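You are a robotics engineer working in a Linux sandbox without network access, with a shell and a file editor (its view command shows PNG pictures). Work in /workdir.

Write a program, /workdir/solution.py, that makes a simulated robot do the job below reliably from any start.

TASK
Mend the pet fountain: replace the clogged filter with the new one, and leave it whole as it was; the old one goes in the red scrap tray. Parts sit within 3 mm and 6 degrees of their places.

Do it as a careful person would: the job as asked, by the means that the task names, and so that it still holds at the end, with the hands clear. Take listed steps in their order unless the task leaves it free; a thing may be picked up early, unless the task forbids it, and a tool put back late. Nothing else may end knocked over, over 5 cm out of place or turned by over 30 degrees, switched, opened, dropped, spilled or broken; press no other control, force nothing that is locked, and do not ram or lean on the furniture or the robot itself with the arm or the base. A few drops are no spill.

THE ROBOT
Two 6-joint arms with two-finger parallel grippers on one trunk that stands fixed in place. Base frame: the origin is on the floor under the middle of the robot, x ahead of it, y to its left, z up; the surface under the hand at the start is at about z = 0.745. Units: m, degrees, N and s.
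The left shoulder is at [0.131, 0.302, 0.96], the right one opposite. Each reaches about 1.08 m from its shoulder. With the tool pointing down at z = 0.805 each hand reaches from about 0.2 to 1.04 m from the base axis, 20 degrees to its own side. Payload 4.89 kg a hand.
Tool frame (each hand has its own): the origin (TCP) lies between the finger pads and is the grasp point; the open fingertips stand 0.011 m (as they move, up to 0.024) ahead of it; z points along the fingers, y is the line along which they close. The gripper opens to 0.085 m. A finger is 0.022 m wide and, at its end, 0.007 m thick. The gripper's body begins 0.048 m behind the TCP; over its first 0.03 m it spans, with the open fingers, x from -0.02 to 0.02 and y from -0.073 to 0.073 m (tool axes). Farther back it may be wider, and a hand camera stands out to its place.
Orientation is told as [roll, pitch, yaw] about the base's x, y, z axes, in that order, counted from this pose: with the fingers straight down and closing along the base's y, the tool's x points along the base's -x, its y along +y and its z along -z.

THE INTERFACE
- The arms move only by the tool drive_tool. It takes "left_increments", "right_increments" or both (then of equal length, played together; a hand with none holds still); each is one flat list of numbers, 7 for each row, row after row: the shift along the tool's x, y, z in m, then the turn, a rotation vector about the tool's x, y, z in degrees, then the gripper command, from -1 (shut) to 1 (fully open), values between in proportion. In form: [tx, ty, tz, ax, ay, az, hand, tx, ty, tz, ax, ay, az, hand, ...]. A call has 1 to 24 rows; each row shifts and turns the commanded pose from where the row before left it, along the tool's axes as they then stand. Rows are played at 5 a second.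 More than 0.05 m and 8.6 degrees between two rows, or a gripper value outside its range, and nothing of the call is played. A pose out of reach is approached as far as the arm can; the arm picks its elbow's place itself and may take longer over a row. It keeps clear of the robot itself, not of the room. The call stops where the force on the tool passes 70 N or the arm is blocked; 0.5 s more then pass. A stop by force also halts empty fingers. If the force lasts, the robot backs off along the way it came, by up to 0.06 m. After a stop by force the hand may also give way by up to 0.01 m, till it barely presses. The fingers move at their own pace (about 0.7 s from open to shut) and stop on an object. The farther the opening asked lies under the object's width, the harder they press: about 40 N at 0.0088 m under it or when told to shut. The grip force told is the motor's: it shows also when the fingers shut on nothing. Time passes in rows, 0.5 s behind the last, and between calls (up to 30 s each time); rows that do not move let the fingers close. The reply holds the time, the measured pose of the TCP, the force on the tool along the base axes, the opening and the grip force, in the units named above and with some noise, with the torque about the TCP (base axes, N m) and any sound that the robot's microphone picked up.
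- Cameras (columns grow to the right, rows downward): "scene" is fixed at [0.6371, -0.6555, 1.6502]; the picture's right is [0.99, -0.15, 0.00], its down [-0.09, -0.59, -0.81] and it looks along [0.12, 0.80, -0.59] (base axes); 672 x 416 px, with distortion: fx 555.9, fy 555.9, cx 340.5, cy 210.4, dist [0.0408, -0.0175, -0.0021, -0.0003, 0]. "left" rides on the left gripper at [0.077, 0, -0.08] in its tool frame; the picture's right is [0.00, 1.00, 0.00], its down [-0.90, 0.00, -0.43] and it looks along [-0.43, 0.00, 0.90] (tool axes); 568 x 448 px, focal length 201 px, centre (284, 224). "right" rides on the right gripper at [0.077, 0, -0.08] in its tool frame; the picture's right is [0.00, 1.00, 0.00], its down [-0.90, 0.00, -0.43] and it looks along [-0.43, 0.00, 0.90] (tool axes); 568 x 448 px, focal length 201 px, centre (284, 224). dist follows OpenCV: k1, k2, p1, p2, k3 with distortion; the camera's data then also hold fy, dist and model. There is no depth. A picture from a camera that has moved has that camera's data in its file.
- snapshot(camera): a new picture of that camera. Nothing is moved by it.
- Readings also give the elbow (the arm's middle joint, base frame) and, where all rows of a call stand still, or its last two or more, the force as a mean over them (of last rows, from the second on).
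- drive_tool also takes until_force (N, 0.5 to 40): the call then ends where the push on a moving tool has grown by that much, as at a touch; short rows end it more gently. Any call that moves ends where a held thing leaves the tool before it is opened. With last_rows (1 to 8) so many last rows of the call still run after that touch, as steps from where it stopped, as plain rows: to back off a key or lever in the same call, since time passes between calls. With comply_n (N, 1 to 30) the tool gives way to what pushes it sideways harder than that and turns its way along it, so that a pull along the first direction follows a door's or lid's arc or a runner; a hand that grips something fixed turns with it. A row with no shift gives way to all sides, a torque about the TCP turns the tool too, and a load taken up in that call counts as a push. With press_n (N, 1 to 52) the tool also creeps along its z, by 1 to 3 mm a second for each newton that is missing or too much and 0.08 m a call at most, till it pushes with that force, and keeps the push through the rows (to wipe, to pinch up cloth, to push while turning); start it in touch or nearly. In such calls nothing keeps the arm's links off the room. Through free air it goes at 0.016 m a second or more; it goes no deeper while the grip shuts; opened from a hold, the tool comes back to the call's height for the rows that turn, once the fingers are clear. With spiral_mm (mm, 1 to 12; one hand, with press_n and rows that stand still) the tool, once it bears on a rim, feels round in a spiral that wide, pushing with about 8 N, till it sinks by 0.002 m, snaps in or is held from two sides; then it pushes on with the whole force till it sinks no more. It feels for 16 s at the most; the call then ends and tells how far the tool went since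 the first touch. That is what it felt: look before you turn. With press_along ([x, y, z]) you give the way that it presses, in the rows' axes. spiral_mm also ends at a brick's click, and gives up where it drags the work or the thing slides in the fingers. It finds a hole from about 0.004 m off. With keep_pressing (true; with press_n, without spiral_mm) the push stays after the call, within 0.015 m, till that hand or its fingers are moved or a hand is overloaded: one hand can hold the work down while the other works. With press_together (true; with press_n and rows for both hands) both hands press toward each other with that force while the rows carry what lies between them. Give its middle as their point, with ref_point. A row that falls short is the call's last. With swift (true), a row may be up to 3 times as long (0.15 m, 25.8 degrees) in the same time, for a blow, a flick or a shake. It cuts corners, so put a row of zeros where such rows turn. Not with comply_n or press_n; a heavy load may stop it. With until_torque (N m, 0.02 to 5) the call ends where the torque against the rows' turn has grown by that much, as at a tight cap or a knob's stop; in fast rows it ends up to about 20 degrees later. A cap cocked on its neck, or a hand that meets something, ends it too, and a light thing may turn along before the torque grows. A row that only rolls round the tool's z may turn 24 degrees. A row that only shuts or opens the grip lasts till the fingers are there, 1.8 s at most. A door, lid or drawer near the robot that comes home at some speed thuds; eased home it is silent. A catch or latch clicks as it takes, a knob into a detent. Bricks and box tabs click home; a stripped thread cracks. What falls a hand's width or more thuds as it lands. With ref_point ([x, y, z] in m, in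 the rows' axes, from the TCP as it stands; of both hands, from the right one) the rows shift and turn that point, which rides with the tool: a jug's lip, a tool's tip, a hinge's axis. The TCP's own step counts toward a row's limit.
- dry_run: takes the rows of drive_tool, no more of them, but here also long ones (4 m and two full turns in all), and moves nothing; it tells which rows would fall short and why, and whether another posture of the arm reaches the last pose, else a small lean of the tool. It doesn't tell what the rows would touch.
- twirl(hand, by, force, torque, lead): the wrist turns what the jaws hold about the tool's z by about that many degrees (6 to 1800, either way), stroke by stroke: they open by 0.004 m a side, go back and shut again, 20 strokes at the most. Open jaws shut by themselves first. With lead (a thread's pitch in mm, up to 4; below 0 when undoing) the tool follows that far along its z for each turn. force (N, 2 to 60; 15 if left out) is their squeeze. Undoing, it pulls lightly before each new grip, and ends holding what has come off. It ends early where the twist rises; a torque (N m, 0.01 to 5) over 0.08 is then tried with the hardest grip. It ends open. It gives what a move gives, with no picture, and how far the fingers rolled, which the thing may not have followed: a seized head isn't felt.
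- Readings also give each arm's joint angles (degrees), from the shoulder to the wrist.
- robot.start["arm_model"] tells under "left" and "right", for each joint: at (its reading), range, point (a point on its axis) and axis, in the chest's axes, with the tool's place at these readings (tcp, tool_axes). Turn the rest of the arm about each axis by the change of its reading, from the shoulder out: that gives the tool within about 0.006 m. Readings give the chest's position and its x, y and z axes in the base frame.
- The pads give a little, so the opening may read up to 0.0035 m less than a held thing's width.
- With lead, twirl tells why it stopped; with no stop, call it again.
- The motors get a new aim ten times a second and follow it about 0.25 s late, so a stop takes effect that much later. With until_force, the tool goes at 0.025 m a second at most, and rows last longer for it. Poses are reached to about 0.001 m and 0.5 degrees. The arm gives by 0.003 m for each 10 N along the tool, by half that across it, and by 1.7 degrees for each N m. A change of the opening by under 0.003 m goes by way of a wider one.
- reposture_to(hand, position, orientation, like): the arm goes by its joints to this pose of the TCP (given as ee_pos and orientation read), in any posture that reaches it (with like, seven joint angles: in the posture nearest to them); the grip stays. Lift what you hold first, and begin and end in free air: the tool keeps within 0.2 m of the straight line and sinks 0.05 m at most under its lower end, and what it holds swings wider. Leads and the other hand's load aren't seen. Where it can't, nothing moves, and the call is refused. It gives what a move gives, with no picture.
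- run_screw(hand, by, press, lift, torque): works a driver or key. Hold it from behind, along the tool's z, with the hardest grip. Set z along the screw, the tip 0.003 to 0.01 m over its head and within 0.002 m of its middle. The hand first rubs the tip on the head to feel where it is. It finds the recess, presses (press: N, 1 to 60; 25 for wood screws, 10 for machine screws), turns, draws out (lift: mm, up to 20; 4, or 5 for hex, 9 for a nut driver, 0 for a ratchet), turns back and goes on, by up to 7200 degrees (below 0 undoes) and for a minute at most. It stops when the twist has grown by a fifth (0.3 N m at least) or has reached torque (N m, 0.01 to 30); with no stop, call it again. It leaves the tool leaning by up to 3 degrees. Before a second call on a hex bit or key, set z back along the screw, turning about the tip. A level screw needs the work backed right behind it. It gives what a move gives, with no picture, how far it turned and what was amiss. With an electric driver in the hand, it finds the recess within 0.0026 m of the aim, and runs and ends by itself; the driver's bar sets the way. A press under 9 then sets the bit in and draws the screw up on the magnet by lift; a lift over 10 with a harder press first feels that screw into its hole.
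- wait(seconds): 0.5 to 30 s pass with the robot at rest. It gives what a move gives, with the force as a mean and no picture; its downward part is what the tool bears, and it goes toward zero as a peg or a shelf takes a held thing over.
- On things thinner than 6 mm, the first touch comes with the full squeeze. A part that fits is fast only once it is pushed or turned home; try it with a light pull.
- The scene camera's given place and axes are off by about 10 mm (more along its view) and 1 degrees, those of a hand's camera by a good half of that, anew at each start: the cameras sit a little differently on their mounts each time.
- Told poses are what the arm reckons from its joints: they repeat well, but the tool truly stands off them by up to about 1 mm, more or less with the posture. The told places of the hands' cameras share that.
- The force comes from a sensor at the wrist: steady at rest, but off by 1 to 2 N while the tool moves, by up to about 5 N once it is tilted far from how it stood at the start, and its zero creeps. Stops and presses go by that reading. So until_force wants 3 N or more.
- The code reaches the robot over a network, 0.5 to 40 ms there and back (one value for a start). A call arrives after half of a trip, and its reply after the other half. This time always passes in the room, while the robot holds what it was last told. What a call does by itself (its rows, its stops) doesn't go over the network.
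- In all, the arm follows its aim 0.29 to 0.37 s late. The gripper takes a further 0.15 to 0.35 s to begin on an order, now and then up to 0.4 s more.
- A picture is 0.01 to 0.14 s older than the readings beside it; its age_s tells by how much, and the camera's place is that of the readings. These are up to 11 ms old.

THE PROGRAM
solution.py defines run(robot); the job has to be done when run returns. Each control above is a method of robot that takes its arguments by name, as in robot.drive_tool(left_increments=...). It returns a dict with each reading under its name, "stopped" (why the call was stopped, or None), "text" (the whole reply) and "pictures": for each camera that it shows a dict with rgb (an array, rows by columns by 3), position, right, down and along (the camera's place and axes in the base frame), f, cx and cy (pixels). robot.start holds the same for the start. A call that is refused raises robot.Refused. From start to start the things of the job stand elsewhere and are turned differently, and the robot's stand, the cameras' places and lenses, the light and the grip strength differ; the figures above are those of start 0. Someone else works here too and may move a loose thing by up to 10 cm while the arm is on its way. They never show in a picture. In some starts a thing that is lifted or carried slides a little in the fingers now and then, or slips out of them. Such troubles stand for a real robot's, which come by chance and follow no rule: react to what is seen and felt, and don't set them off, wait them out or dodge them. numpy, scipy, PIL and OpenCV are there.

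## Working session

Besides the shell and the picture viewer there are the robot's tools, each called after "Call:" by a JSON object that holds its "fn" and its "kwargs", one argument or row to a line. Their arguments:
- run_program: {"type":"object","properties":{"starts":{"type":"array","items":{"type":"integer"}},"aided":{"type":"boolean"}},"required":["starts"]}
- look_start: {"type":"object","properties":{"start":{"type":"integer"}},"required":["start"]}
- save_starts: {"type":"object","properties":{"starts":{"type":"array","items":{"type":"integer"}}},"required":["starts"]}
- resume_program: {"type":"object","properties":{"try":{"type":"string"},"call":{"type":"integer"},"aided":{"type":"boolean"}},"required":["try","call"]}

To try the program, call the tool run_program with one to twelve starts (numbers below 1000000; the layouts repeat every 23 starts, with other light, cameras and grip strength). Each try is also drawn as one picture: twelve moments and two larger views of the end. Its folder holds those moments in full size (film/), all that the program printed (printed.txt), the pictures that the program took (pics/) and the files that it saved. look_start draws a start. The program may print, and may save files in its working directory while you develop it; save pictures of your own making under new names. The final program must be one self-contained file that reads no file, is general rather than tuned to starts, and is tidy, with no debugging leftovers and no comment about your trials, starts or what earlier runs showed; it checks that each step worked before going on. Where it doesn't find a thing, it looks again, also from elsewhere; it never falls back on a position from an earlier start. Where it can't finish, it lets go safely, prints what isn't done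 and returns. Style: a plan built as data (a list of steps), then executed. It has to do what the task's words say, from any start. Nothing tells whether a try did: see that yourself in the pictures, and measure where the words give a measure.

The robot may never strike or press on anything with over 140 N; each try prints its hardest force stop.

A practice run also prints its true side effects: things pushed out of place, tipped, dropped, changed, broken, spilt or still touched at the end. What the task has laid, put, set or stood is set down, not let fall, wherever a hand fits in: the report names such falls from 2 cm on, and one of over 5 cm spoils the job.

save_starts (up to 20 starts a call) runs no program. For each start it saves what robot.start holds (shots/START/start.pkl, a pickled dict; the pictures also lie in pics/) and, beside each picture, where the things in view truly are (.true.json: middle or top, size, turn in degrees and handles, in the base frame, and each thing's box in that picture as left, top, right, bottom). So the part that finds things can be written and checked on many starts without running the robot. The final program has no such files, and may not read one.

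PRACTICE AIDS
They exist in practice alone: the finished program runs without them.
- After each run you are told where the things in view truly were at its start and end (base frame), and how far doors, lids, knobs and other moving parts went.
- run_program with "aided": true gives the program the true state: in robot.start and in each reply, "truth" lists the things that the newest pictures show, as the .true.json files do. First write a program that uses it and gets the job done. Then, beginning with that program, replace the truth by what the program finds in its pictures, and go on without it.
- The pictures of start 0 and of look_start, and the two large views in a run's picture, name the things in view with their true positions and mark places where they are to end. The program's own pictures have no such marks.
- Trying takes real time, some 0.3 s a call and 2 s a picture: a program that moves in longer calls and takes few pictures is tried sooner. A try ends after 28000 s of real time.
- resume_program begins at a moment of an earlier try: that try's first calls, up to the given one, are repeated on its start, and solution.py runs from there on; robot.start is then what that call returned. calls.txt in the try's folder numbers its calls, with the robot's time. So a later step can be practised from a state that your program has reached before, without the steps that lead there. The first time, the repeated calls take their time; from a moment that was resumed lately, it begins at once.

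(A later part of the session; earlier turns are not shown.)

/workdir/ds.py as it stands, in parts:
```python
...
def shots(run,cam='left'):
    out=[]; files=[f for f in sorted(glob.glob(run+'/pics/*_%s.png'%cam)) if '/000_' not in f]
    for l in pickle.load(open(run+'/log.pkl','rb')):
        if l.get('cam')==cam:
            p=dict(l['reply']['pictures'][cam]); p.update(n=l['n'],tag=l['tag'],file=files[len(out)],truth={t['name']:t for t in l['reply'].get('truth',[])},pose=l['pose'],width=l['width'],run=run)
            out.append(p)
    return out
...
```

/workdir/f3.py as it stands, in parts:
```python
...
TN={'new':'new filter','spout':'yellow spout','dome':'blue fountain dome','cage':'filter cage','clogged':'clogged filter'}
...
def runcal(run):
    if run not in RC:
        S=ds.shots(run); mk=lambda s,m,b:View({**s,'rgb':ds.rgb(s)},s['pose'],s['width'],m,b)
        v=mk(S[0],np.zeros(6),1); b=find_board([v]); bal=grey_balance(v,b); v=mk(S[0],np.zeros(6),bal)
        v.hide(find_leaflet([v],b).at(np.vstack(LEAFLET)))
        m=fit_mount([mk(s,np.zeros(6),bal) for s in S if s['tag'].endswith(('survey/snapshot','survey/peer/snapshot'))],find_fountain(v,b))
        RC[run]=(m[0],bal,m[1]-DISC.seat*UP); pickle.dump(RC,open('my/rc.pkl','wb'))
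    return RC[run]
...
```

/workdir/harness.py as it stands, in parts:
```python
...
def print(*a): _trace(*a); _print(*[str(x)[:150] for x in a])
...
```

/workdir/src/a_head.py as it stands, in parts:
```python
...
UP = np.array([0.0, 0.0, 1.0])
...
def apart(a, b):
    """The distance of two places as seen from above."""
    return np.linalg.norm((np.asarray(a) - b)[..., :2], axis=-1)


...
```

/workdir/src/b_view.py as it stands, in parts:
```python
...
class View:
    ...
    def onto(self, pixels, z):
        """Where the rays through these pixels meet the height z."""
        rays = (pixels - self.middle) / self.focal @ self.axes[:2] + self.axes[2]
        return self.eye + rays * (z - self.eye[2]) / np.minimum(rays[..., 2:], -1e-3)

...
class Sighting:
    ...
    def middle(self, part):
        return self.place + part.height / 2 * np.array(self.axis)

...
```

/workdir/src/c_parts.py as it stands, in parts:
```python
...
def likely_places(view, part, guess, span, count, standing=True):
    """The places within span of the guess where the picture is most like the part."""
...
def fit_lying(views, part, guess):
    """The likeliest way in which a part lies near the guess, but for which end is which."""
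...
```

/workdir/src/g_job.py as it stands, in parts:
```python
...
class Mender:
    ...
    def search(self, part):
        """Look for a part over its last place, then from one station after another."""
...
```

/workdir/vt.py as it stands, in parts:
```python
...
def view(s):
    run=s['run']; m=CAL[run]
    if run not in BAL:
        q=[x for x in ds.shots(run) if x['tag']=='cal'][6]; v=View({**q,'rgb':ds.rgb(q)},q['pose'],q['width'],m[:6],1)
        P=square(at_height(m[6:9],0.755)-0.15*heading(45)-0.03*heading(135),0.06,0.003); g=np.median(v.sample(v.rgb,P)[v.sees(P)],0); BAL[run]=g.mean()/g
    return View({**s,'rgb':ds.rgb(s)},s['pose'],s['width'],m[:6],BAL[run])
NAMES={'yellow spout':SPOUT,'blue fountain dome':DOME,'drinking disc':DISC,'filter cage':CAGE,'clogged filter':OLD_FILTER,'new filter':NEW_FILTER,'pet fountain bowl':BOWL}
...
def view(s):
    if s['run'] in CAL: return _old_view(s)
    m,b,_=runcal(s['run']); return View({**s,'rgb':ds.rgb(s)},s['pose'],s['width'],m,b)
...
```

```bash
cd /workdir; cat > f5.py <<'E'
from f3 import *
for run in sys.argv[1].split(','):
  runcal('runs/'+run); last={}
  for s in ds.shots('runs/'+run):
    last.update(s['truth'])
    if not s['tag'].endswith(')/peer/snapshot') or 'inspect' in s['tag']: continue
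    key=s['tag'].split('search(')[-1].split(')')[0]
    if key not in sys.argv[2].split(','): continue
    t=last.get(TN[key]); part=NAMES[TN[key]]
    if not t or t['centre'][2]>0.87 or (t['tilt']<10 and key=='new'): continue
    v=view(s); c=np.array(t['centre']); mid=v.onto(v.middle,0.755); out=[]
    for pl in likely_places(v,part,mid,0.25,3,False):
        r=fit_lying([v],part,pl+part.height/2*UP)
        out.append('%s%d:%.2f'%('*' if apart(r.middle(part),c)<0.03 else '',apart(pl,c)*1000,r.quality))
    print(run[-2:],s['n'],key,t['tilt'],'off %d'%(apart(mid,c)*1000),*out)
E
python f5.py 025_start25 spout,dome,cage,new & python f5.py 025_start33,025_start26 new > my/o.txt; wait; cat my/o.txt
```

```text
25 66 new 90 off 16 *1:0.77 189:0.66 193:0.31
25 80 new 90 off 17 *1:0.82 193:0.41 220:0.38
25 131 spout 0 off 6 *1:0.95 247:0.00 135:0.03
25 166 spout 90 off 17 *0:0.84 134:0.00 90:0.00
25 195 spout 180 off 24 *1:0.90 127:0.08 79:0.00
25 213 spout 180 off 23 *1:0.91 128:0.08 244:0.00
25 244 spout 90 off 12 *3:0.85 119:0.00 235:0.00
25 268 spout 0 off 20 *1:0.82 126:0.00 125:0.00
25 299 dome 0 off 7 *0:0.93 254:0.84 102:0.54
25 334 dome 180 off 65 *1:0.95 292:0.84 314:0.54
25 352 dome 180 off 66 *1:0.95 290:0.78 315:0.54
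25 385 dome 90 off 12 241:0.72 *4:0.81 262:0.59
25 414 dome 90 off 10 244:0.86 *2:0.81 256:0.60
25 446 dome 90 off 7 244:0.85 *7:0.85 254:0.59
25 478 dome 0 off 35 *2:0.93 234:0.78 116:0.55
25 527 cage 0 off 8 *2:0.83 233:0.75 166:0.59
25 558 cage 90 off 21 *1:0.73 219:0.70 260:0.65
25 585 cage 90 off 112 *1:0.82 150:0.49 247:0.56
25 616 cage 0 off 20 *2:0.80 225:0.72 161:0.56
25 630 cage 0 off 6 *2:0.88 232:0.74 166:0.57
25 661 cage 90 off 24 *2:0.84 225:0.65 249:0.69
33 62 new 90 off 9 *1:0.29 120:0.36 195:0.43
33 72 new 90 off 152 *4:0.58 363:0.28 *33:0.47
33 90 new 90 off 10 *1:0.33 195:0.49 121:0.42
33 109 new 90 off 121 114:0.45 122:0.39 150:0.37
33 126 new 90 off 120 125:0.48 120:0.38 97:0.43
33 142 new 90 off 149 4:0.39 363:0.20 26:0.40
26 63 new 90 off 7 *1:0.74 191:0.29 200:0.36
26 76 new 90 off 8 *0:0.78 192:0.36 198:0.30
26 102 new 90 off 156 *5:0.73 331:0.34 377:0.36
26 193 new 90 off 13 *3:0.44 248:0.34 209:0.34
26 214 new 90 off 12 230:0.35 *4:0.36 257:0.40
26 240 new 90 off 63 *6:0.36 208:0.32 178:0.32
```

```bash
cd /workdir; ls; wc -l src/*.py; cat build.sh; cat fn.sh; cat src/a_head.py src/b_view.py
```

```text
armm.py
aux2.py
build.sh
c1.py
c2.py
c3.py
cal0.py
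clear.py
clear2.py
clear3.py
ds.py
ev.sh
exp.py
exp2.py
exp3.py
exp4.py
f1.py
f2.py
f3.py
f4.py
f5.py
fn.sh
geo.py
harness.py
hold.py
kin.py
leafs.py
lf.py
lib0.py
lib1.py
lib2.py
mont.py
my
ortho.py
pics
prof.py
r1.py
r2.py
r3.py
runs
shots
solution.py
src
src_v1
start0
summ.py
tj.py
tr.py
vface.py
vis0.py
vrad.py
vshow.py
vt.py
vt1.py
vt2.py
vt3.py
x_fall.py
x_turn.py
   85 src/a_head.py
  227 src/b_view.py
  322 src/c_parts.py
  163 src/d_scene.py
  117 src/e_arm.py
  260 src/f_room.py
  491 src/g_job.py
 1665 total
#!/bin/sh
# build.sh [dev [extra.py]]
cd /workdir; cat src/*.py > solution.py
[ "$1" = dev ] && cat $2 harness.py >> solution.py
python -c "import solution" && wc -l solution.py
t () 
{ 
    awk -v a=$2 -v b=$3 '{ if ($1 ~ /^[0-9]+$/) n=$1; if (n>=a && n<=b) print }' runs/$1/trace.txt | sed 's/array//g; s/np.float64//; s/stopped in row/STOP/; s/(left hand): the force on the tool changed.*//; s/  */ /g' | cut -c1-${4:-170}
}
ev(){ grep -n "SEEN\|Again\|Stopped\|!\|stopped in" runs/$1/trace.txt | grep -v "lower(\|slide_leaflet" | sed 's/array//g; s/np.float64//; s/stopped in row/STOP/; s/(left hand): the force on the tool changed[^!]*//; s/left hand out of reach, approached as far as the arm can//; s/(1 is at the shoulder)//; s/  */ /g; s/flip([a-z]*)\///; s/^[0-9]*://; s/w 0\.[0-9]* [0-9.]* //' | cut -c1-${2:-200}; }
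"""Replace the clogged filter of the pet fountain.

The left hand does the repair and sees with its own camera, which it first calibrates on the
fountain. The right hand slides the leaflet stand out of the left arm's way and back again.
Lengths are in metres and angles in degrees. The place of a round part is the middle of its foot.
"""
from copy import copy
from dataclasses import dataclass
from functools import cache

import cv2
import numpy as np
from scipy.optimize import least_squares, minimize
from scipy.spatial.transform import Rotation

UP = np.array([0.0, 0.0, 1.0])
FLAT = np.array([1.0, 1.0, 0.0])
TABLE_Z, BOARD_Z, TRAY_FLOOR_Z = 0.745, 0.755, 0.759
WIDEST = 0.085
CAMERA = np.array([0.077, 0.0, -0.08])


class Trouble(Exception):
    """The job can't be finished."""


class Setback(Exception):
    """A step went wrong in a way that another try may mend."""


# ---------------------------------------------------------------- geometry

def heading(angle):
    angle = np.radians(angle)
    return np.stack([np.cos(angle), np.sin(angle), 0.0 * angle], -1)


def bearing(vector):
    return float(np.degrees(np.arctan2(vector[1], vector[0])))


def apart(a, b):
    """The distance of two places as seen from above."""
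    return np.linalg.norm((np.asarray(a) - b)[..., :2], axis=-1)


def at_height(place, z):
    return place * FLAT + z * UP


def turned(vector):
    """The matrix of a rotation vector in radians."""
    return Rotation.from_rotvec(vector).as_matrix()


def posture(roll, pitch, yaw):
    """The tool's axes, as columns, for an orientation as the robot tells it."""
    turn = Rotation.from_euler("xyz", [roll, pitch, yaw], degrees=True)
    return turn.as_matrix() @ np.diag([-1.0, 1.0, -1.0])


def leaning(azimuth, tilt):
    """Fingers down and tilted toward an azimuth, with the camera on the upper side."""
    return posture(0, tilt, azimuth - 180)


def fingertip(opening):
    """How far the fingertips stand ahead of the TCP; their links swing forward as they shut."""
    return np.sqrt(0.0571 ** 2 - (opening / 2 - 0.0049) ** 2) - 0.032


@cache
def gripper_blocks(opening):
    """The corners of convex blocks that cover the gripper, in the tool's frame."""
    y, z = opening / 2, fingertip(opening)
    pad = [(y, z), (y + 0.007, z), (y + 0.011, z - 0.04), (y, z - 0.04)]
    outer = [(y + 0.004, z - 0.038), (y + 0.016, z - 0.038), (y + 0.032, z - 0.05),
             (y + 0.032, z - 0.062), (0.05, -0.08), (0.02, -0.08)]
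    inner = [(y + 0.001, z - 0.042), (y + 0.014, z - 0.042), (y + 0.014, z - 0.05),
             (0.022, -0.08), (0.006, -0.08)]
    palm = [(0.0, -0.052), (0.03, -0.052), (0.03, -0.08), (0.0, -0.08)]
    return [np.array([(front * x, side * b, c) for b, c in corners for front in (1, -1)])
            for x, corners in ((0.011, pad), (0.0135, outer), (0.0195, inner), (0.021, palm))
            for side in (1, -1)]


# ---------------------------------------------------------------- pictures

class View:
    """One picture of the left hand's camera."""

    def __init__(self, picture, tool, opening, mount, balance):
        self.rgb = np.asarray(picture["rgb"], np.float32) * np.float32(balance)
        self.focal = picture["f"]
        self.middle = np.array([picture["cx"], picture["cy"]]) - 0.5
        self.told_eye = np.array(picture["position"])
        self.told_axes = np.array([picture["right"], picture["down"], picture["along"]])
        self.remount(mount)
        self.free = np.zeros(self.rgb.shape[:2], np.float32)
        self.free[2:-2, 2:-2] = 1
        tcp, axes = tool
        for block in gripper_blocks(round(float(opening), 4)):
            self.hide(tcp + block @ axes.T)

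    def remount(self, mount):
        """Correct the told camera by a shift and a turn in its own axes."""
        self.eye = self.told_eye + mount[:3] @ self.told_axes
        self.axes = turned(mount[3:6]) @ self.told_axes

    def hide(self, corners):
        """Leave the convex body with these corners out of all searches."""
        points = np.linspace(corners[:, None], corners, 12).reshape(-1, 3)
        points = points[(points - self.eye) @ self.axes[2] > 0.015]
        if len(points):
            hull = cv2.convexHull(self.pixel(points).round().astype(np.int32))
            cv2.fillConvexPoly(self.free, hull, 0)
            cv2.polylines(self.free, [hull], True, 0, 3)

    def pixel(self, points):
        local = (points - self.eye) @ self.axes.T
        return self.middle + self.focal * local[..., :2] / np.maximum(local[..., 2:], 1e-3)

    def onto(self, pixels, z):
        """Where the rays through these pixels meet the height z."""
        rays = (pixels - self.middle) / self.focal @ self.axes[:2] + self.axes[2]
        return self.eye + rays * (z - self.eye[2]) / np.minimum(rays[..., 2:], -1e-3)

    def grain(self, point):
        """The size of a pixel at a point."""
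        return max(float((point - self.eye) @ self.axes[2]), 0.05) / self.focal

    def sample(self, image, points, how=cv2.INTER_CUBIC):
        pixels = self.pixel(points).astype(np.float32)
        return cv2.remap(image, pixels[..., 0], pixels[..., 1], how)

    def sees(self, points):
        return self.sample(self.free, points, cv2.INTER_NEAREST) > 0


def square(middle, half, step):
    """A level grid of points."""
    ticks = np.arange(-round(half / step), round(half / step) + 1) * step
    x, y = np.meshgrid(ticks, ticks)
    return middle + np.stack([x, y, 0 * x], -1)


def ramp(value, low, high):
    return np.clip((value - low) / (high - low), 0, 1)


def yellowness(rgb):
    return ramp((rgb[..., 1] - rgb[..., 2]) / (rgb[..., 0] + 12), 0.38, 0.5)


def blueness(rgb):
    return ramp(coolness(rgb), 0.17, 0.35)


def redness(rgb):
    return ramp((rgb[..., 0] - rgb[..., 1:].max(-1)) / (rgb[..., 0] + 20), 0.35, 0.5)


def woodness(rgb):
    return ramp((rgb[..., 0] - rgb[..., 2]) / (rgb[..., 0] + 20), 0.17, 0.3)


def darkness(rgb):
    return -np.log(np.maximum(rgb.max(-1), 0) + 20)


def coolness(rgb):
    return (rgb[..., 2] - rgb[..., 0]) / (np.maximum(rgb[..., 2], 0) + 20)


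def slateness(rgb):
    return darkness(rgb) + 3 * np.clip(coolness(rgb), -0.15, 0.15) - 1.5 * ramp(coolness(rgb), 0.25, 0.4)


def blue_tint(rgb):
    return ramp(coolness(rgb), -0.03, 0.2)


def green_tint(rgb):
    return ramp((rgb[..., 1] - rgb[..., 0]) / (rgb[..., 1] + 20), -0.05, 0.2)


def grime(rgb, blotch):
    """How mottled and brown an image is; a blotch is so many pixels wide."""
    dark = darkness(rgb)
    mottle = cv2.GaussianBlur(np.abs(dark - cv2.GaussianBlur(dark, (0, 0), blotch)), (0, 0), blotch / 2)
    brown = ramp((rgb[..., 1] - rgb[..., 2]) / (rgb[..., 1] + 20), 0.03, 0.12)
    return ramp(mottle, 0.03, 0.12) * cv2.blur(brown, (3, 3))


# Each of these takes strips of colour that run outward across a circle, three samples to the
# pixel. It returns a curve that peaks on the circle, and how much each peak is to be trusted.

def outward(strip, pixels):
    return np.roll(strip, -round(3 * pixels), 1)


def colour_step(strip):
    step = np.linalg.norm(outward(strip, 0.7) - outward(strip, -0.7), axis=-1)
    return step / (strip.mean((1, 2))[:, None] + 30)


def edge_of(kind, drop):
    def edge(strip):
        step, inside = colour_step(strip), kind(strip)
        return step, ramp(step, 0.03, 0.15) * ramp(outward(inside, -2) - outward(inside, 2), 0, drop)
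    return edge


def slate_edge(strip):
    step, dark, cool = colour_step(strip), darkness(strip), coolness(strip)
    drops = [ramp(outward(kind, -2) - outward(kind, 2), 0, drop) for kind, drop in ((dark, 0.3), (cool, 0.1))]
    return step, ramp(step, 0.02, 0.1) * np.maximum(*drops)


def light_edge(sign):
    def edge(strip):
        light = strip.mean(-1)
        step = sign * (outward(light, 0.7) - outward(light, -0.7)) / (light.mean(1)[:, None] + 30)
        return step, ramp(step, 0.01, 0.06)
    return edge


def blue_rim(strip):
    step = (outward(strip, -0.7) - outward(strip, 0.7))[..., 0] / (strip.mean((1, 2))[:, None] + 30)
    tint = coolness(strip)
    return step, ramp(step, 0.02, 0.1) * ramp(outward(tint, 0.7) - outward(tint, -2), 0.01, 0.06)


def line_of(kind):
    def line(strip):
        tint = cv2.blur(kind(strip), (3, 1))
        sides = outward(tint, 2.7), outward(tint, -2.7)
        return tint - np.mean(sides, 0), ramp(tint - np.max(sides, 0), 0.02, 0.15)
    return line


def green_edge(strip):
    step = colour_step(strip)
    green = (strip[..., 1] - strip[..., 0]) / (strip[..., 1] + 20)
    return step, ramp(step, 0.05, 0.2) * ramp(outward(green, -1.3) - outward(green, 2), -0.03, 0.05)


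# ---------------------------------------------------------------- the things of the job

@dataclass(frozen=True)
class Part:
    name: str
    seat: float         # its foot above the bowl's foot in the whole fountain
    profile: tuple      # the radii and heights of circles that span it
    waist: float = 0.0  # the width at which it is gripped
    bite: float = 0.0   # the fingers' lowest corner above its foot
    colour: object = None
    circles: tuple = ()     # what is seen from above, if not its outline: profiles, with their finders
    mouths: tuple = ()      # the radius and height of the dark hole in its foot and in its top

    @property
    def radius(self):
        return max(self.profile)[0]

    @property
    def height(self):
        return self.profile[-1][1]

    def depth(self, rise):
        """How far it reaches below its middle when its axis has this upward share."""
        return max(radius * np.sqrt(max(1 - rise ** 2, 0)) - (height - self.height / 2) * rise
                   for radius, height in self.profile)


def outlined(name, seat, profile, bite, colour, finder, mouths):
    return Part(name, seat, profile, round(2 * max(profile)[0], 3), bite, colour, ((profile, finder),), mouths)


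SPOUT = outlined("spout", 0.097, ((0.006, 0), (0.0182, 0.0048), (0.0182, 0.0135), (0.015, 0.017)), 0.002,
                 yellowness, edge_of(yellowness, 0.6), ((0.0055, 0), (0.005, 0.0143)))
DOME = outlined("dome", 0.071, ((0.027, 0), (0.027, 0.0098), (0.024, 0.015), (0.02, 0.019), (0.01, 0.023)), 0.0015,
                blueness, edge_of(blueness, 0.6), ((0.007, 0), (0.007, 0.023)))
CAGE = outlined("cage", 0.015, ((0.027, 0), (0.027, 0.034)), 0.012, slateness, slate_edge, (None, (0.0075, 0.034)))
DISC = Part("disc", 0.049, ((0.078, 0), (0.078, 0.004), (0.016, 0.022)), 0.032, 0.006)
OLD_FILTER = Part("clogged filter", 0.027, ((0.023, 0), (0.023, 0.018)), 0.046, 0.002,
                  green_tint, ((((0.023, 0.018),), green_edge),))
NEW_FILTER = Part("new filter", 0.027, ((0.023, 0), (0.023, 0.018)), 0.046, 0.002,
                  blue_tint, ((((0.0212, 0.018),), blue_rim),))
BOWL = Part("bowl", 0.0, ((0.087, 0), (0.087, 0.062)),
            circles=((((0.086, 0.062),), light_edge(-1)), (((0.0815, 0.062),), light_edge(1))))
FILTERS = (OLD_FILTER, NEW_FILTER)      # alike at both ends, with a coloured rim on each

POST_HEIGHT = 0.105
CARRY_Z = BOARD_Z + POST_HEIGHT + 0.015
HOLE_RING, HOLE_HEIGHT, HOLE_COUNT = 0.062, 0.0035, 24
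SPOUT_MOUTH = 0.0143


@dataclass
class Sighting:
    place: np.ndarray
    quality: float          # how well it fits what is seen, from 0 to 1
    axis: tuple = (0.0, 0.0, 1.0)

    def middle(self, part):
        return self.place + part.height / 2 * np.array(self.axis)

    def reversed(self, part):
        return Sighting(self.place + part.height * np.array(self.axis), self.quality, -np.array(self.axis))

    def tilt(self):
        return float(np.degrees(np.arccos(np.clip(self.axis[2], -1, 1))))
```

```bash
cd /workdir; cat src/c_parts.py
```

```text
# ---------------------------------------------------------------- finding round parts

SPOKES = heading(np.arange(0, 360, 5.0))


def outline(view, foot, profile):
    """For each spoke, the point of a turned body that is seen farthest out."""
    radius, height = np.array(profile).T
    drop = view.eye[2] - foot[2]
    reach = (radius * drop + (SPOKES @ (foot - view.eye))[:, None] * height) / (drop - height)
    widest = reach.argmax(1)
    return foot + SPOKES * radius[widest, None] + UP * height[widest, None]


def trace(view, points, spokes, finder, margin):
    """Search for an edge along a spoke through each point. Returns those in sight, their misfits and weights."""
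    step = view.grain(points.mean(0)) / 3
    half = int(np.ceil(margin / step))
    offsets = np.arange(-half - 12, half + 13) * step
    strips = points[:, None] + spokes[:, None] * offsets[:, None]
    curve, trust = finder(view.sample(view.rgb, strips))
    free = view.sees(strips)
    before, after = np.roll(curve, 1, 1), np.roll(curve, -1, 1)
    peaks = (curve > before) & (curve >= after) & (np.abs(offsets) <= half * step) & free
    worth = peaks * trust * (1 - 0.5 * (offsets / (half * step)) ** 2)
    best = np.arange(len(spokes)), worth.argmax(1)
    bend = np.minimum(before[best] - 2 * curve[best] + after[best], -1e-9)
    misfit = offsets[best[1]] + step * np.clip((before[best] - after[best]) / (2 * bend), -1, 1)
    seen = free[:, half + 9:half + 16].all(1)
    return points[seen], spokes[seen], misfit[seen], (peaks * trust)[best][seen]


def robust_change(rows, misfit, trust, grain, width, stiffness, drawn):
    """Solve rows @ change = misfit, heedless of outliers and drawn toward a change with some stiffness."""
    change = np.zeros(rows.shape[1])
    for scale in np.geomspace(width, 0.0002, 6):
        weight = trust / (1 + ((misfit - rows @ change) / np.maximum(scale, 0.5 * grain)) ** 2) ** 2 / grain ** 2
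        change = np.linalg.solve(rows.T * weight @ rows + np.diag(stiffness), rows.T * weight @ misfit + stiffness * drawn)
    return change


def fit_circles(views, part, guess, doubt, margin):
    """Fit a part's place to its circles in some views; doubt is that of the guess's height."""
    foot, quality = np.array(guess, float), 0.0
    pairs = [(view, circle) for view in views for circle in part.circles]
    for width in (margin, margin / 2, 0.002, 0.0015):
        rows, misfits, trusts, grains = [], [], [], []
        for index, (view, (profile, finder)) in enumerate(pairs):
            grain = view.grain(foot + part.height * UP)
            points, spokes, misfit, trust = trace(view, outline(view, foot, profile), SPOKES, finder, max(width, 2 * grain))
            if len(points) < 16:
                return Sighting(foot, 0.0)
            sight = points - view.eye
            row = np.zeros((len(points), 3 + len(pairs)))
            row[:, :2] = spokes[:, :2]
            row[:, 2] = (spokes * sight).sum(1) / -sight[:, 2]
            row[:, 3 + index] = 1
            rows.append(row)
            misfits.append(misfit)
            trusts.append(trust)
            grains.append(np.full(len(points), grain))
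        owner = np.concatenate([np.full(len(row), i // len(part.circles)) for i, row in enumerate(rows)])
        row, misfit, trust, grain = map(np.concatenate, (rows, misfits, trusts, grains))
        stiffness = 1 / np.array([0.01, 0.01, doubt] + [0.0002] * len(pairs)) ** 2
        drawn = np.r_[0, 0, guess[2] - foot[2], np.zeros(len(pairs))]
        change = robust_change(row, misfit, trust, grain, width, stiffness, drawn)
        foot = foot + change[:3]
        if foot[2] + part.height > min(view.eye[2] for view in views) - 0.04:
            return Sighting(foot, 0.0)
        good = (np.abs(misfit - row @ change) < np.maximum(0.0006, 0.8 * grain)) * ramp(trust, 0.1, 0.5)
        quality = min(good[owner == i].mean() for i in range(len(views)))
    return Sighting(foot, float(quality))


def face(view, foot, part):
    """Colours from the part's top, between its hole and its rim."""
    radii = np.linspace(0.55, 0.8, 4) * part.radius
    points = foot + part.height * UP * (0.7 if part is DOME else 1) + SPOKES[:, None] * radii[:, None]
    return view.sample(view.rgb, points)[view.sees(points)]


def looks_like(view, foot, part):
    if part is BOWL:
        return True
    colours = face(view, foot, part)
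    if len(colours) < 60:
        return False
    if part is SPOUT or part is DOME:
        return part.colour(colours).mean() > 0.65
    light = colours.mean(1)
    mottled = np.median(np.abs(np.diff(light))) / (light.mean() + 10)
    cool = np.median(coolness(colours))
    if part is OLD_FILTER:
        return mottled > 0.09 and cool < -0.07
    return mottled < 0.09 and (0.04 < cool < 0.2 if part is CAGE else abs(cool) < 0.13)


def dark_dots(view):
    """The pixels of all small round dark spots."""
    light = cv2.GaussianBlur(np.log(view.rgb.mean(2) + 20), (0, 0), 1.3)
    xx, yy, xy = (cv2.Sobel(light, -1, a, b) for a, b in ((2, 0), (0, 2), (1, 1)))
    mean, split = (xx + yy) / 2, np.hypot((xx - yy) / 2, xy)
    round_ = mean - split
    peaks = (round_ == cv2.dilate(round_, np.ones((5, 5)))) & (round_ > 0.012) & (split < 0.6 * mean)
    y, x = np.nonzero(peaks & (view.free > 0))
    shifts = [(a - b) / (2 * np.minimum(a - 2 * mean[y, x] + b, -1e-9))
              for a, b in ((mean[y, x - 1], mean[y, x + 1]), (mean[y - 1, x], mean[y + 1, x]))]
    return np.stack([x, y], 1) + np.clip(np.stack(shifts, 1), -1, 1)


def disc_holes(pose):
    """The holes of a disc with this place, turn, and tilt as a rotation vector."""
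    ring = HOLE_RING * heading(pose[3] + np.arange(HOLE_COUNT) * 360 / HOLE_COUNT) + HOLE_HEIGHT * UP
    return pose[:3] + Rotation.from_rotvec([pose[4], pose[5], 0]).apply(ring)


def match_holes(view, dots, pose, slack):
    """Which holes have a dot within the slack, those dots, and how many holes are in sight."""
    holes = disc_holes(pose)
    gaps = np.linalg.norm(view.pixel(holes)[:, None] - dots, axis=2)
    seen = view.sees(holes[None])[0]
    found = seen & (gaps.min(1) * view.grain(pose[:3]) < slack)
    return found, dots[gaps.argmin(1)[found]], int(seen.sum())


def fit_disc(view, guess, span, doubt):
    """Find the disc by its ring of holes, within span of the guess."""
    dots, starts, step = dark_dots(view), [], 0.002
    if len(dots) < 8:
        return Sighting(guess, 0.0)
    for z in guess[2] + 0.005 * np.arange(-round(2 * doubt / 0.005), round(2 * doubt / 0.005) + 1):
        spots = view.onto(dots, z + HOLE_HEIGHT)
        spots = spots[apart(spots, guess) < span + HOLE_RING + 0.005]
        middles = square(at_height(guess, z), span, step)
        cells = ((spots[:, None] - HOLE_RING * heading(np.arange(0, 360, 1.0)) - middles[0, 0]) / step)
        cells = cells[..., :2].round().astype(int).reshape(-1, 2)
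        inside = ((cells >= 0) & (cells < len(middles))).all(1)
        phases = np.tile(np.exp(1j * np.radians(HOLE_COUNT * np.arange(0, 360, 1.0))), len(spots))
        votes = np.zeros(middles.shape[:2], complex)
        np.add.at(votes, (cells[inside, 1], cells[inside, 0]), phases[inside])
        votes = cv2.blur(votes.real, (2, 2)) + 1j * cv2.blur(votes.imag, (2, 2))
        top = np.unravel_index(np.abs(votes).argmax(), votes.shape)
        turn = np.degrees(np.angle(votes[top])) / HOLE_COUNT
        starts.append((abs(votes[top]), np.r_[middles[top] - FLAT * step / 2, turn, 0, 0]))
    best = Sighting(guess, 0.0)
    for _, pose in sorted(starts, key=lambda start: -start[0])[:3]:
        for slack in (0.005, 0.004, 0.003, 0.002):
            found, pixels, _ = match_holes(view, dots, pose, slack)
            if found.sum() < 7:
                break
            pose = least_squares(
                lambda p: np.r_[(view.pixel(disc_holes(p)[found]) - pixels).ravel(), 3 * p[4:]],
                pose, loss="soft_l1", f_scale=0.4, x_scale=[1e-3, 1e-3, 1e-3, 1, 0.01, 0.01]).x
        else:
            found, _, in_sight = match_holes(view, dots, pose, 0.0012)
            quality = found.sum() / max(in_sight, 10)
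            if quality > best.quality:
                best = Sighting(pose[:3], quality, turned([*pose[4:], 0])[:, 2])
    return best


def likely_places(view, part, guess, span, count, standing=True):
    """The places within span of the guess where the picture is most like the part."""
    step = 0.001 if span < 0.05 else 0.002
    level = {DOME: 0.3, CAGE: 0.8}.get(part, 1.0) * part.height
    points = square(guess + level * UP, span + part.radius + 0.012, step)
    rgb, seen = view.sample(view.rgb, points, cv2.INTER_LINEAR), view.sees(points).astype(np.float32)
    around = np.linalg.norm(square(np.zeros(3), part.radius + 0.012, step), axis=-1)

    def mean(image, low, high):
        band = ((around >= low) & (around <= high)).astype(np.float32)
        weight = cv2.filter2D(seen, -1, band / band.sum())
        return cv2.filter2D(image * seen, -1, band / band.sum()) / np.maximum(weight, 0.05), weight

    def contrast(image, inner, outer):
        (first, weight), (second, _) = mean(image, *inner), mean(image, *outer)
        return (first - second) * ramp(weight, 0.2, 0.5)

    edge = part.radius
    body, beyond = (0.45 * edge, edge - 0.001), (edge + 0.002, edge + 0.008)
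    if part is BOWL:
        light, rim = -darkness(rgb), (0.082, 0.0855)
        score = contrast(light, rim, (0.077, 0.081)) + contrast(light, rim, (0.087, 0.091))
    elif part is NEW_FILTER and standing:
        tint, rim = blue_tint(rgb), (edge - 0.002, edge + 0.001)
        score = np.minimum(contrast(tint, rim, (0.014, 0.018)), contrast(tint, rim, beyond))
    elif part is NEW_FILTER:
        tint = cv2.morphologyEx(blue_tint(rgb), cv2.MORPH_TOPHAT, np.ones((round(0.01 / step),) * 2))
        score = contrast(tint, (0, edge + 0.002), (edge + 0.005, edge + 0.012))
    else:
        likeness = grime(rgb, 0.004 / step) if part is OLD_FILTER else part.colour(rgb)
        score = contrast(likeness, body if standing else (0, edge), beyond)
    score[apart(points, guess) > span] = -1
    places = []
    for _ in range(count):
        top = np.unravel_index(score.argmax(), score.shape)
        if score[top] > 0:
            places.append(points[top] - level * UP)
            score[apart(points, points[top]) < (0.012 if standing else 0.03)] = -1
    return places


ENOUGH = {BOWL: 0.45, OLD_FILTER: 0.25, SPOUT: 0.45}


def sight(view, part, guess, span, doubt):
    """The part standing within span of the guess, or None."""
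    if part is DISC:
        sightings = [fit_disc(view, guess, span, doubt)]
    else:
        sightings = [fit_circles([view], part, place, doubt, 0.005)
                     for place in likely_places(view, part, guess, span, 2 if span < 0.05 else 6)]
        sightings = [s for s in sightings if s.quality > 0 and looks_like(view, s.place, part)]
    sightings = [s for s in sightings if s.quality > ENOUGH.get(part, 0.6)]
    return max(sightings, key=lambda s: s.quality, default=None)


# ---------------------------------------------------------------- finding parts that have fallen

def across(axis):
    """Unit vectors all round an axis."""
    first = np.cross(axis, UP if abs(axis[2]) < 0.9 else heading(0))
    first /= np.linalg.norm(first)
    return SPOKES[::2, :2] @ np.array([first, np.cross(axis, first)])


def unit(vectors):
    return vectors / np.maximum(np.linalg.norm(vectors, axis=-1, keepdims=True), 1e-9)


def contour(view, part, middle, axis):
    """Points on a part's outline, or on the visible rims of a filter, and the spokes across that line."""
    round_ = across(axis)
    if part in FILTERS:
        ends, radial = np.repeat([[1], [-1]], len(round_), 0) * axis, np.vstack([round_, round_])
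        points = middle + 0.0223 * radial + 0.008 * ends
        facing = np.maximum(*[(way * unit(view.eye - points)).sum(1) for way in (ends, radial)]) > 0.1
        points, along = points[facing], np.cross(axis, radial[facing])
    else:
        corners = np.vstack([middle + radius * round_ + (z - part.height / 2) * axis for radius, z in part.profile])
        pixels = view.pixel(corners).astype(np.float32)
        hull = cv2.convexHull(pixels, returnPoints=False)[:, 0]
        hull = np.r_[hull, hull[0]]
        run = np.r_[0, np.linalg.norm(np.diff(pixels[hull], axis=0), axis=1).cumsum()]
        side, share = np.divmod(np.interp(np.linspace(0, run[-1], 49)[:-1], run, np.arange(len(run))), 1)
        along = np.diff(corners[hull], axis=0)[side.astype(int)]
        points = corners[hull[side.astype(int)]] + share[:, None] * along
    return points, unit(np.cross(along, points - view.eye))


def fit_contours(views, part, middle, axis):
    """Fit a part that lies anyhow to its contours in some views."""
    finder = line_of(part.colour) if part in FILTERS else part.circles[0][1]
    for width in (0.005, 0.004, 0.003, 0.002, 0.002):
        traces = [trace(view, *contour(view, part, middle, axis), finder, width) for view in views]
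        grain = np.concatenate([np.full(len(found[0]), view.grain(middle)) for view, found in zip(views, traces)])
        points, spokes, misfit, trust = map(np.concatenate, zip(*traces))
        rows = np.hstack([spokes, np.cross(points - middle, spokes)])
        change = robust_change(rows, misfit, trust, grain, width, 1 / np.repeat([0.003, 0.15], 3) ** 2, 0)
        middle, axis = middle + change[:3], turned(change[3:]) @ axis
    good = ramp(trust, 0.1, 0.5) / (1 + ((misfit - rows @ change) / (0.7 * grain)) ** 2)
    return Sighting(middle - part.height / 2 * axis, good.sum() / max(len(good), 36 * len(views)), axis)


def fit_lying(views, part, guess):
    """The likeliest way in which a part lies near the guess, but for which end is which."""
    images = [cv2.GaussianBlur(part.colour(view.rgb), (0, 0), 0.0015 / view.grain(guess)) for view in views]
    offsets = (0, -0.004, 0.004) if part in FILTERS else (-0.0025, 0.0025)

    def score(middles, axis):
        total, middle = 0, middles.mean(0)
        for view, image in zip(views, images):
            points, spokes = contour(view, part, middle, axis)
            points = points + (middles - middle)[:, None]
            on, *off = (view.sample(image, points + offset * spokes, cv2.INTER_LINEAR) for offset in offsets)
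            total += (np.minimum(on - np.max(off, 0), 0.8) * view.sees(points)).mean(1)
        return total

    leans = ((0, 1), (30, 6), (60, 12), (90, 12), (120, 12), (150, 6), (180, 1))
    layers = [square(views[0].onto(views[0].pixel(guess), z), 0.015, 0.003).reshape(-1, 3)
              for z in np.arange(TABLE_Z + 0.008, CARRY_Z + 0.01, 0.006)]
    starts = []
    for tilt, count in leans[:4] if part in FILTERS or part is CAGE else leans:
        for azimuth in np.arange(count) * 360 / count:
            axis = -leaning(azimuth, tilt)[:, 2]
            scores = np.concatenate([score(layer, axis) for layer in layers])
            starts.append((scores.max() + (tilt % 180 == 0), np.vstack(layers)[scores.argmax()], axis))
    starts.sort(key=lambda start: -start[0])
    return max((fit_contours(views, part, *start[1:]) for start in starts[:10]), key=lambda seen: seen.quality)


def fit_tilted_disc(view, guess, span):
    """Find the disc, however it leans, by seeing it from cameras that lean with it."""
    sightings = [fit_disc(view, guess, span, 0.02)]
    for turn in (turned(np.radians(20) * spoke) for spoke in SPOKES[::9]):
        tilted = copy(view)
        tilted.eye, tilted.axes = guess + (view.eye - guess) @ turn, view.axes @ turn
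        seen = fit_disc(tilted, guess, span, 0.025)
        sightings.append(Sighting(guess + turn @ (seen.place - guess), seen.quality, turn @ seen.axis))
    return max(sightings, key=lambda seen: seen.quality)


def mouths_match(views, part, seen):
    """How well the holes in a part's ends are seen where they should be."""
    matches = []
    for view in views:
        for end, mouth in zip((-1, 1), part.mouths):
            if end * seen.axis @ unit(view.eye - seen.middle(part)) > 0.25:
                rims = [[seen.place + mouth[1] * seen.axis + (mouth[0] + margin) * across(seen.axis)]
                        for margin in (-0.0015, 0.0015)] if mouth else None
                inner, outer = (darkness(view.sample(view.rgb, np.array(rim))) for rim in rims) if mouth else (0.1, 0)
                matches.append(np.tanh(4 * (inner - outer)).mean())
    return np.mean(matches or 0.4)


def way_up(views, part, seen):
    """A sighting with the part's top at the right end."""
    if part in FILTERS:
        return seen if seen.axis[2] > 0 else seen.reversed(part)
    both = seen, fit_contours(views, part, seen.middle(part), -seen.axis)
    return max(both, key=lambda seen: seen.quality + mouths_match(views, part, seen))
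```

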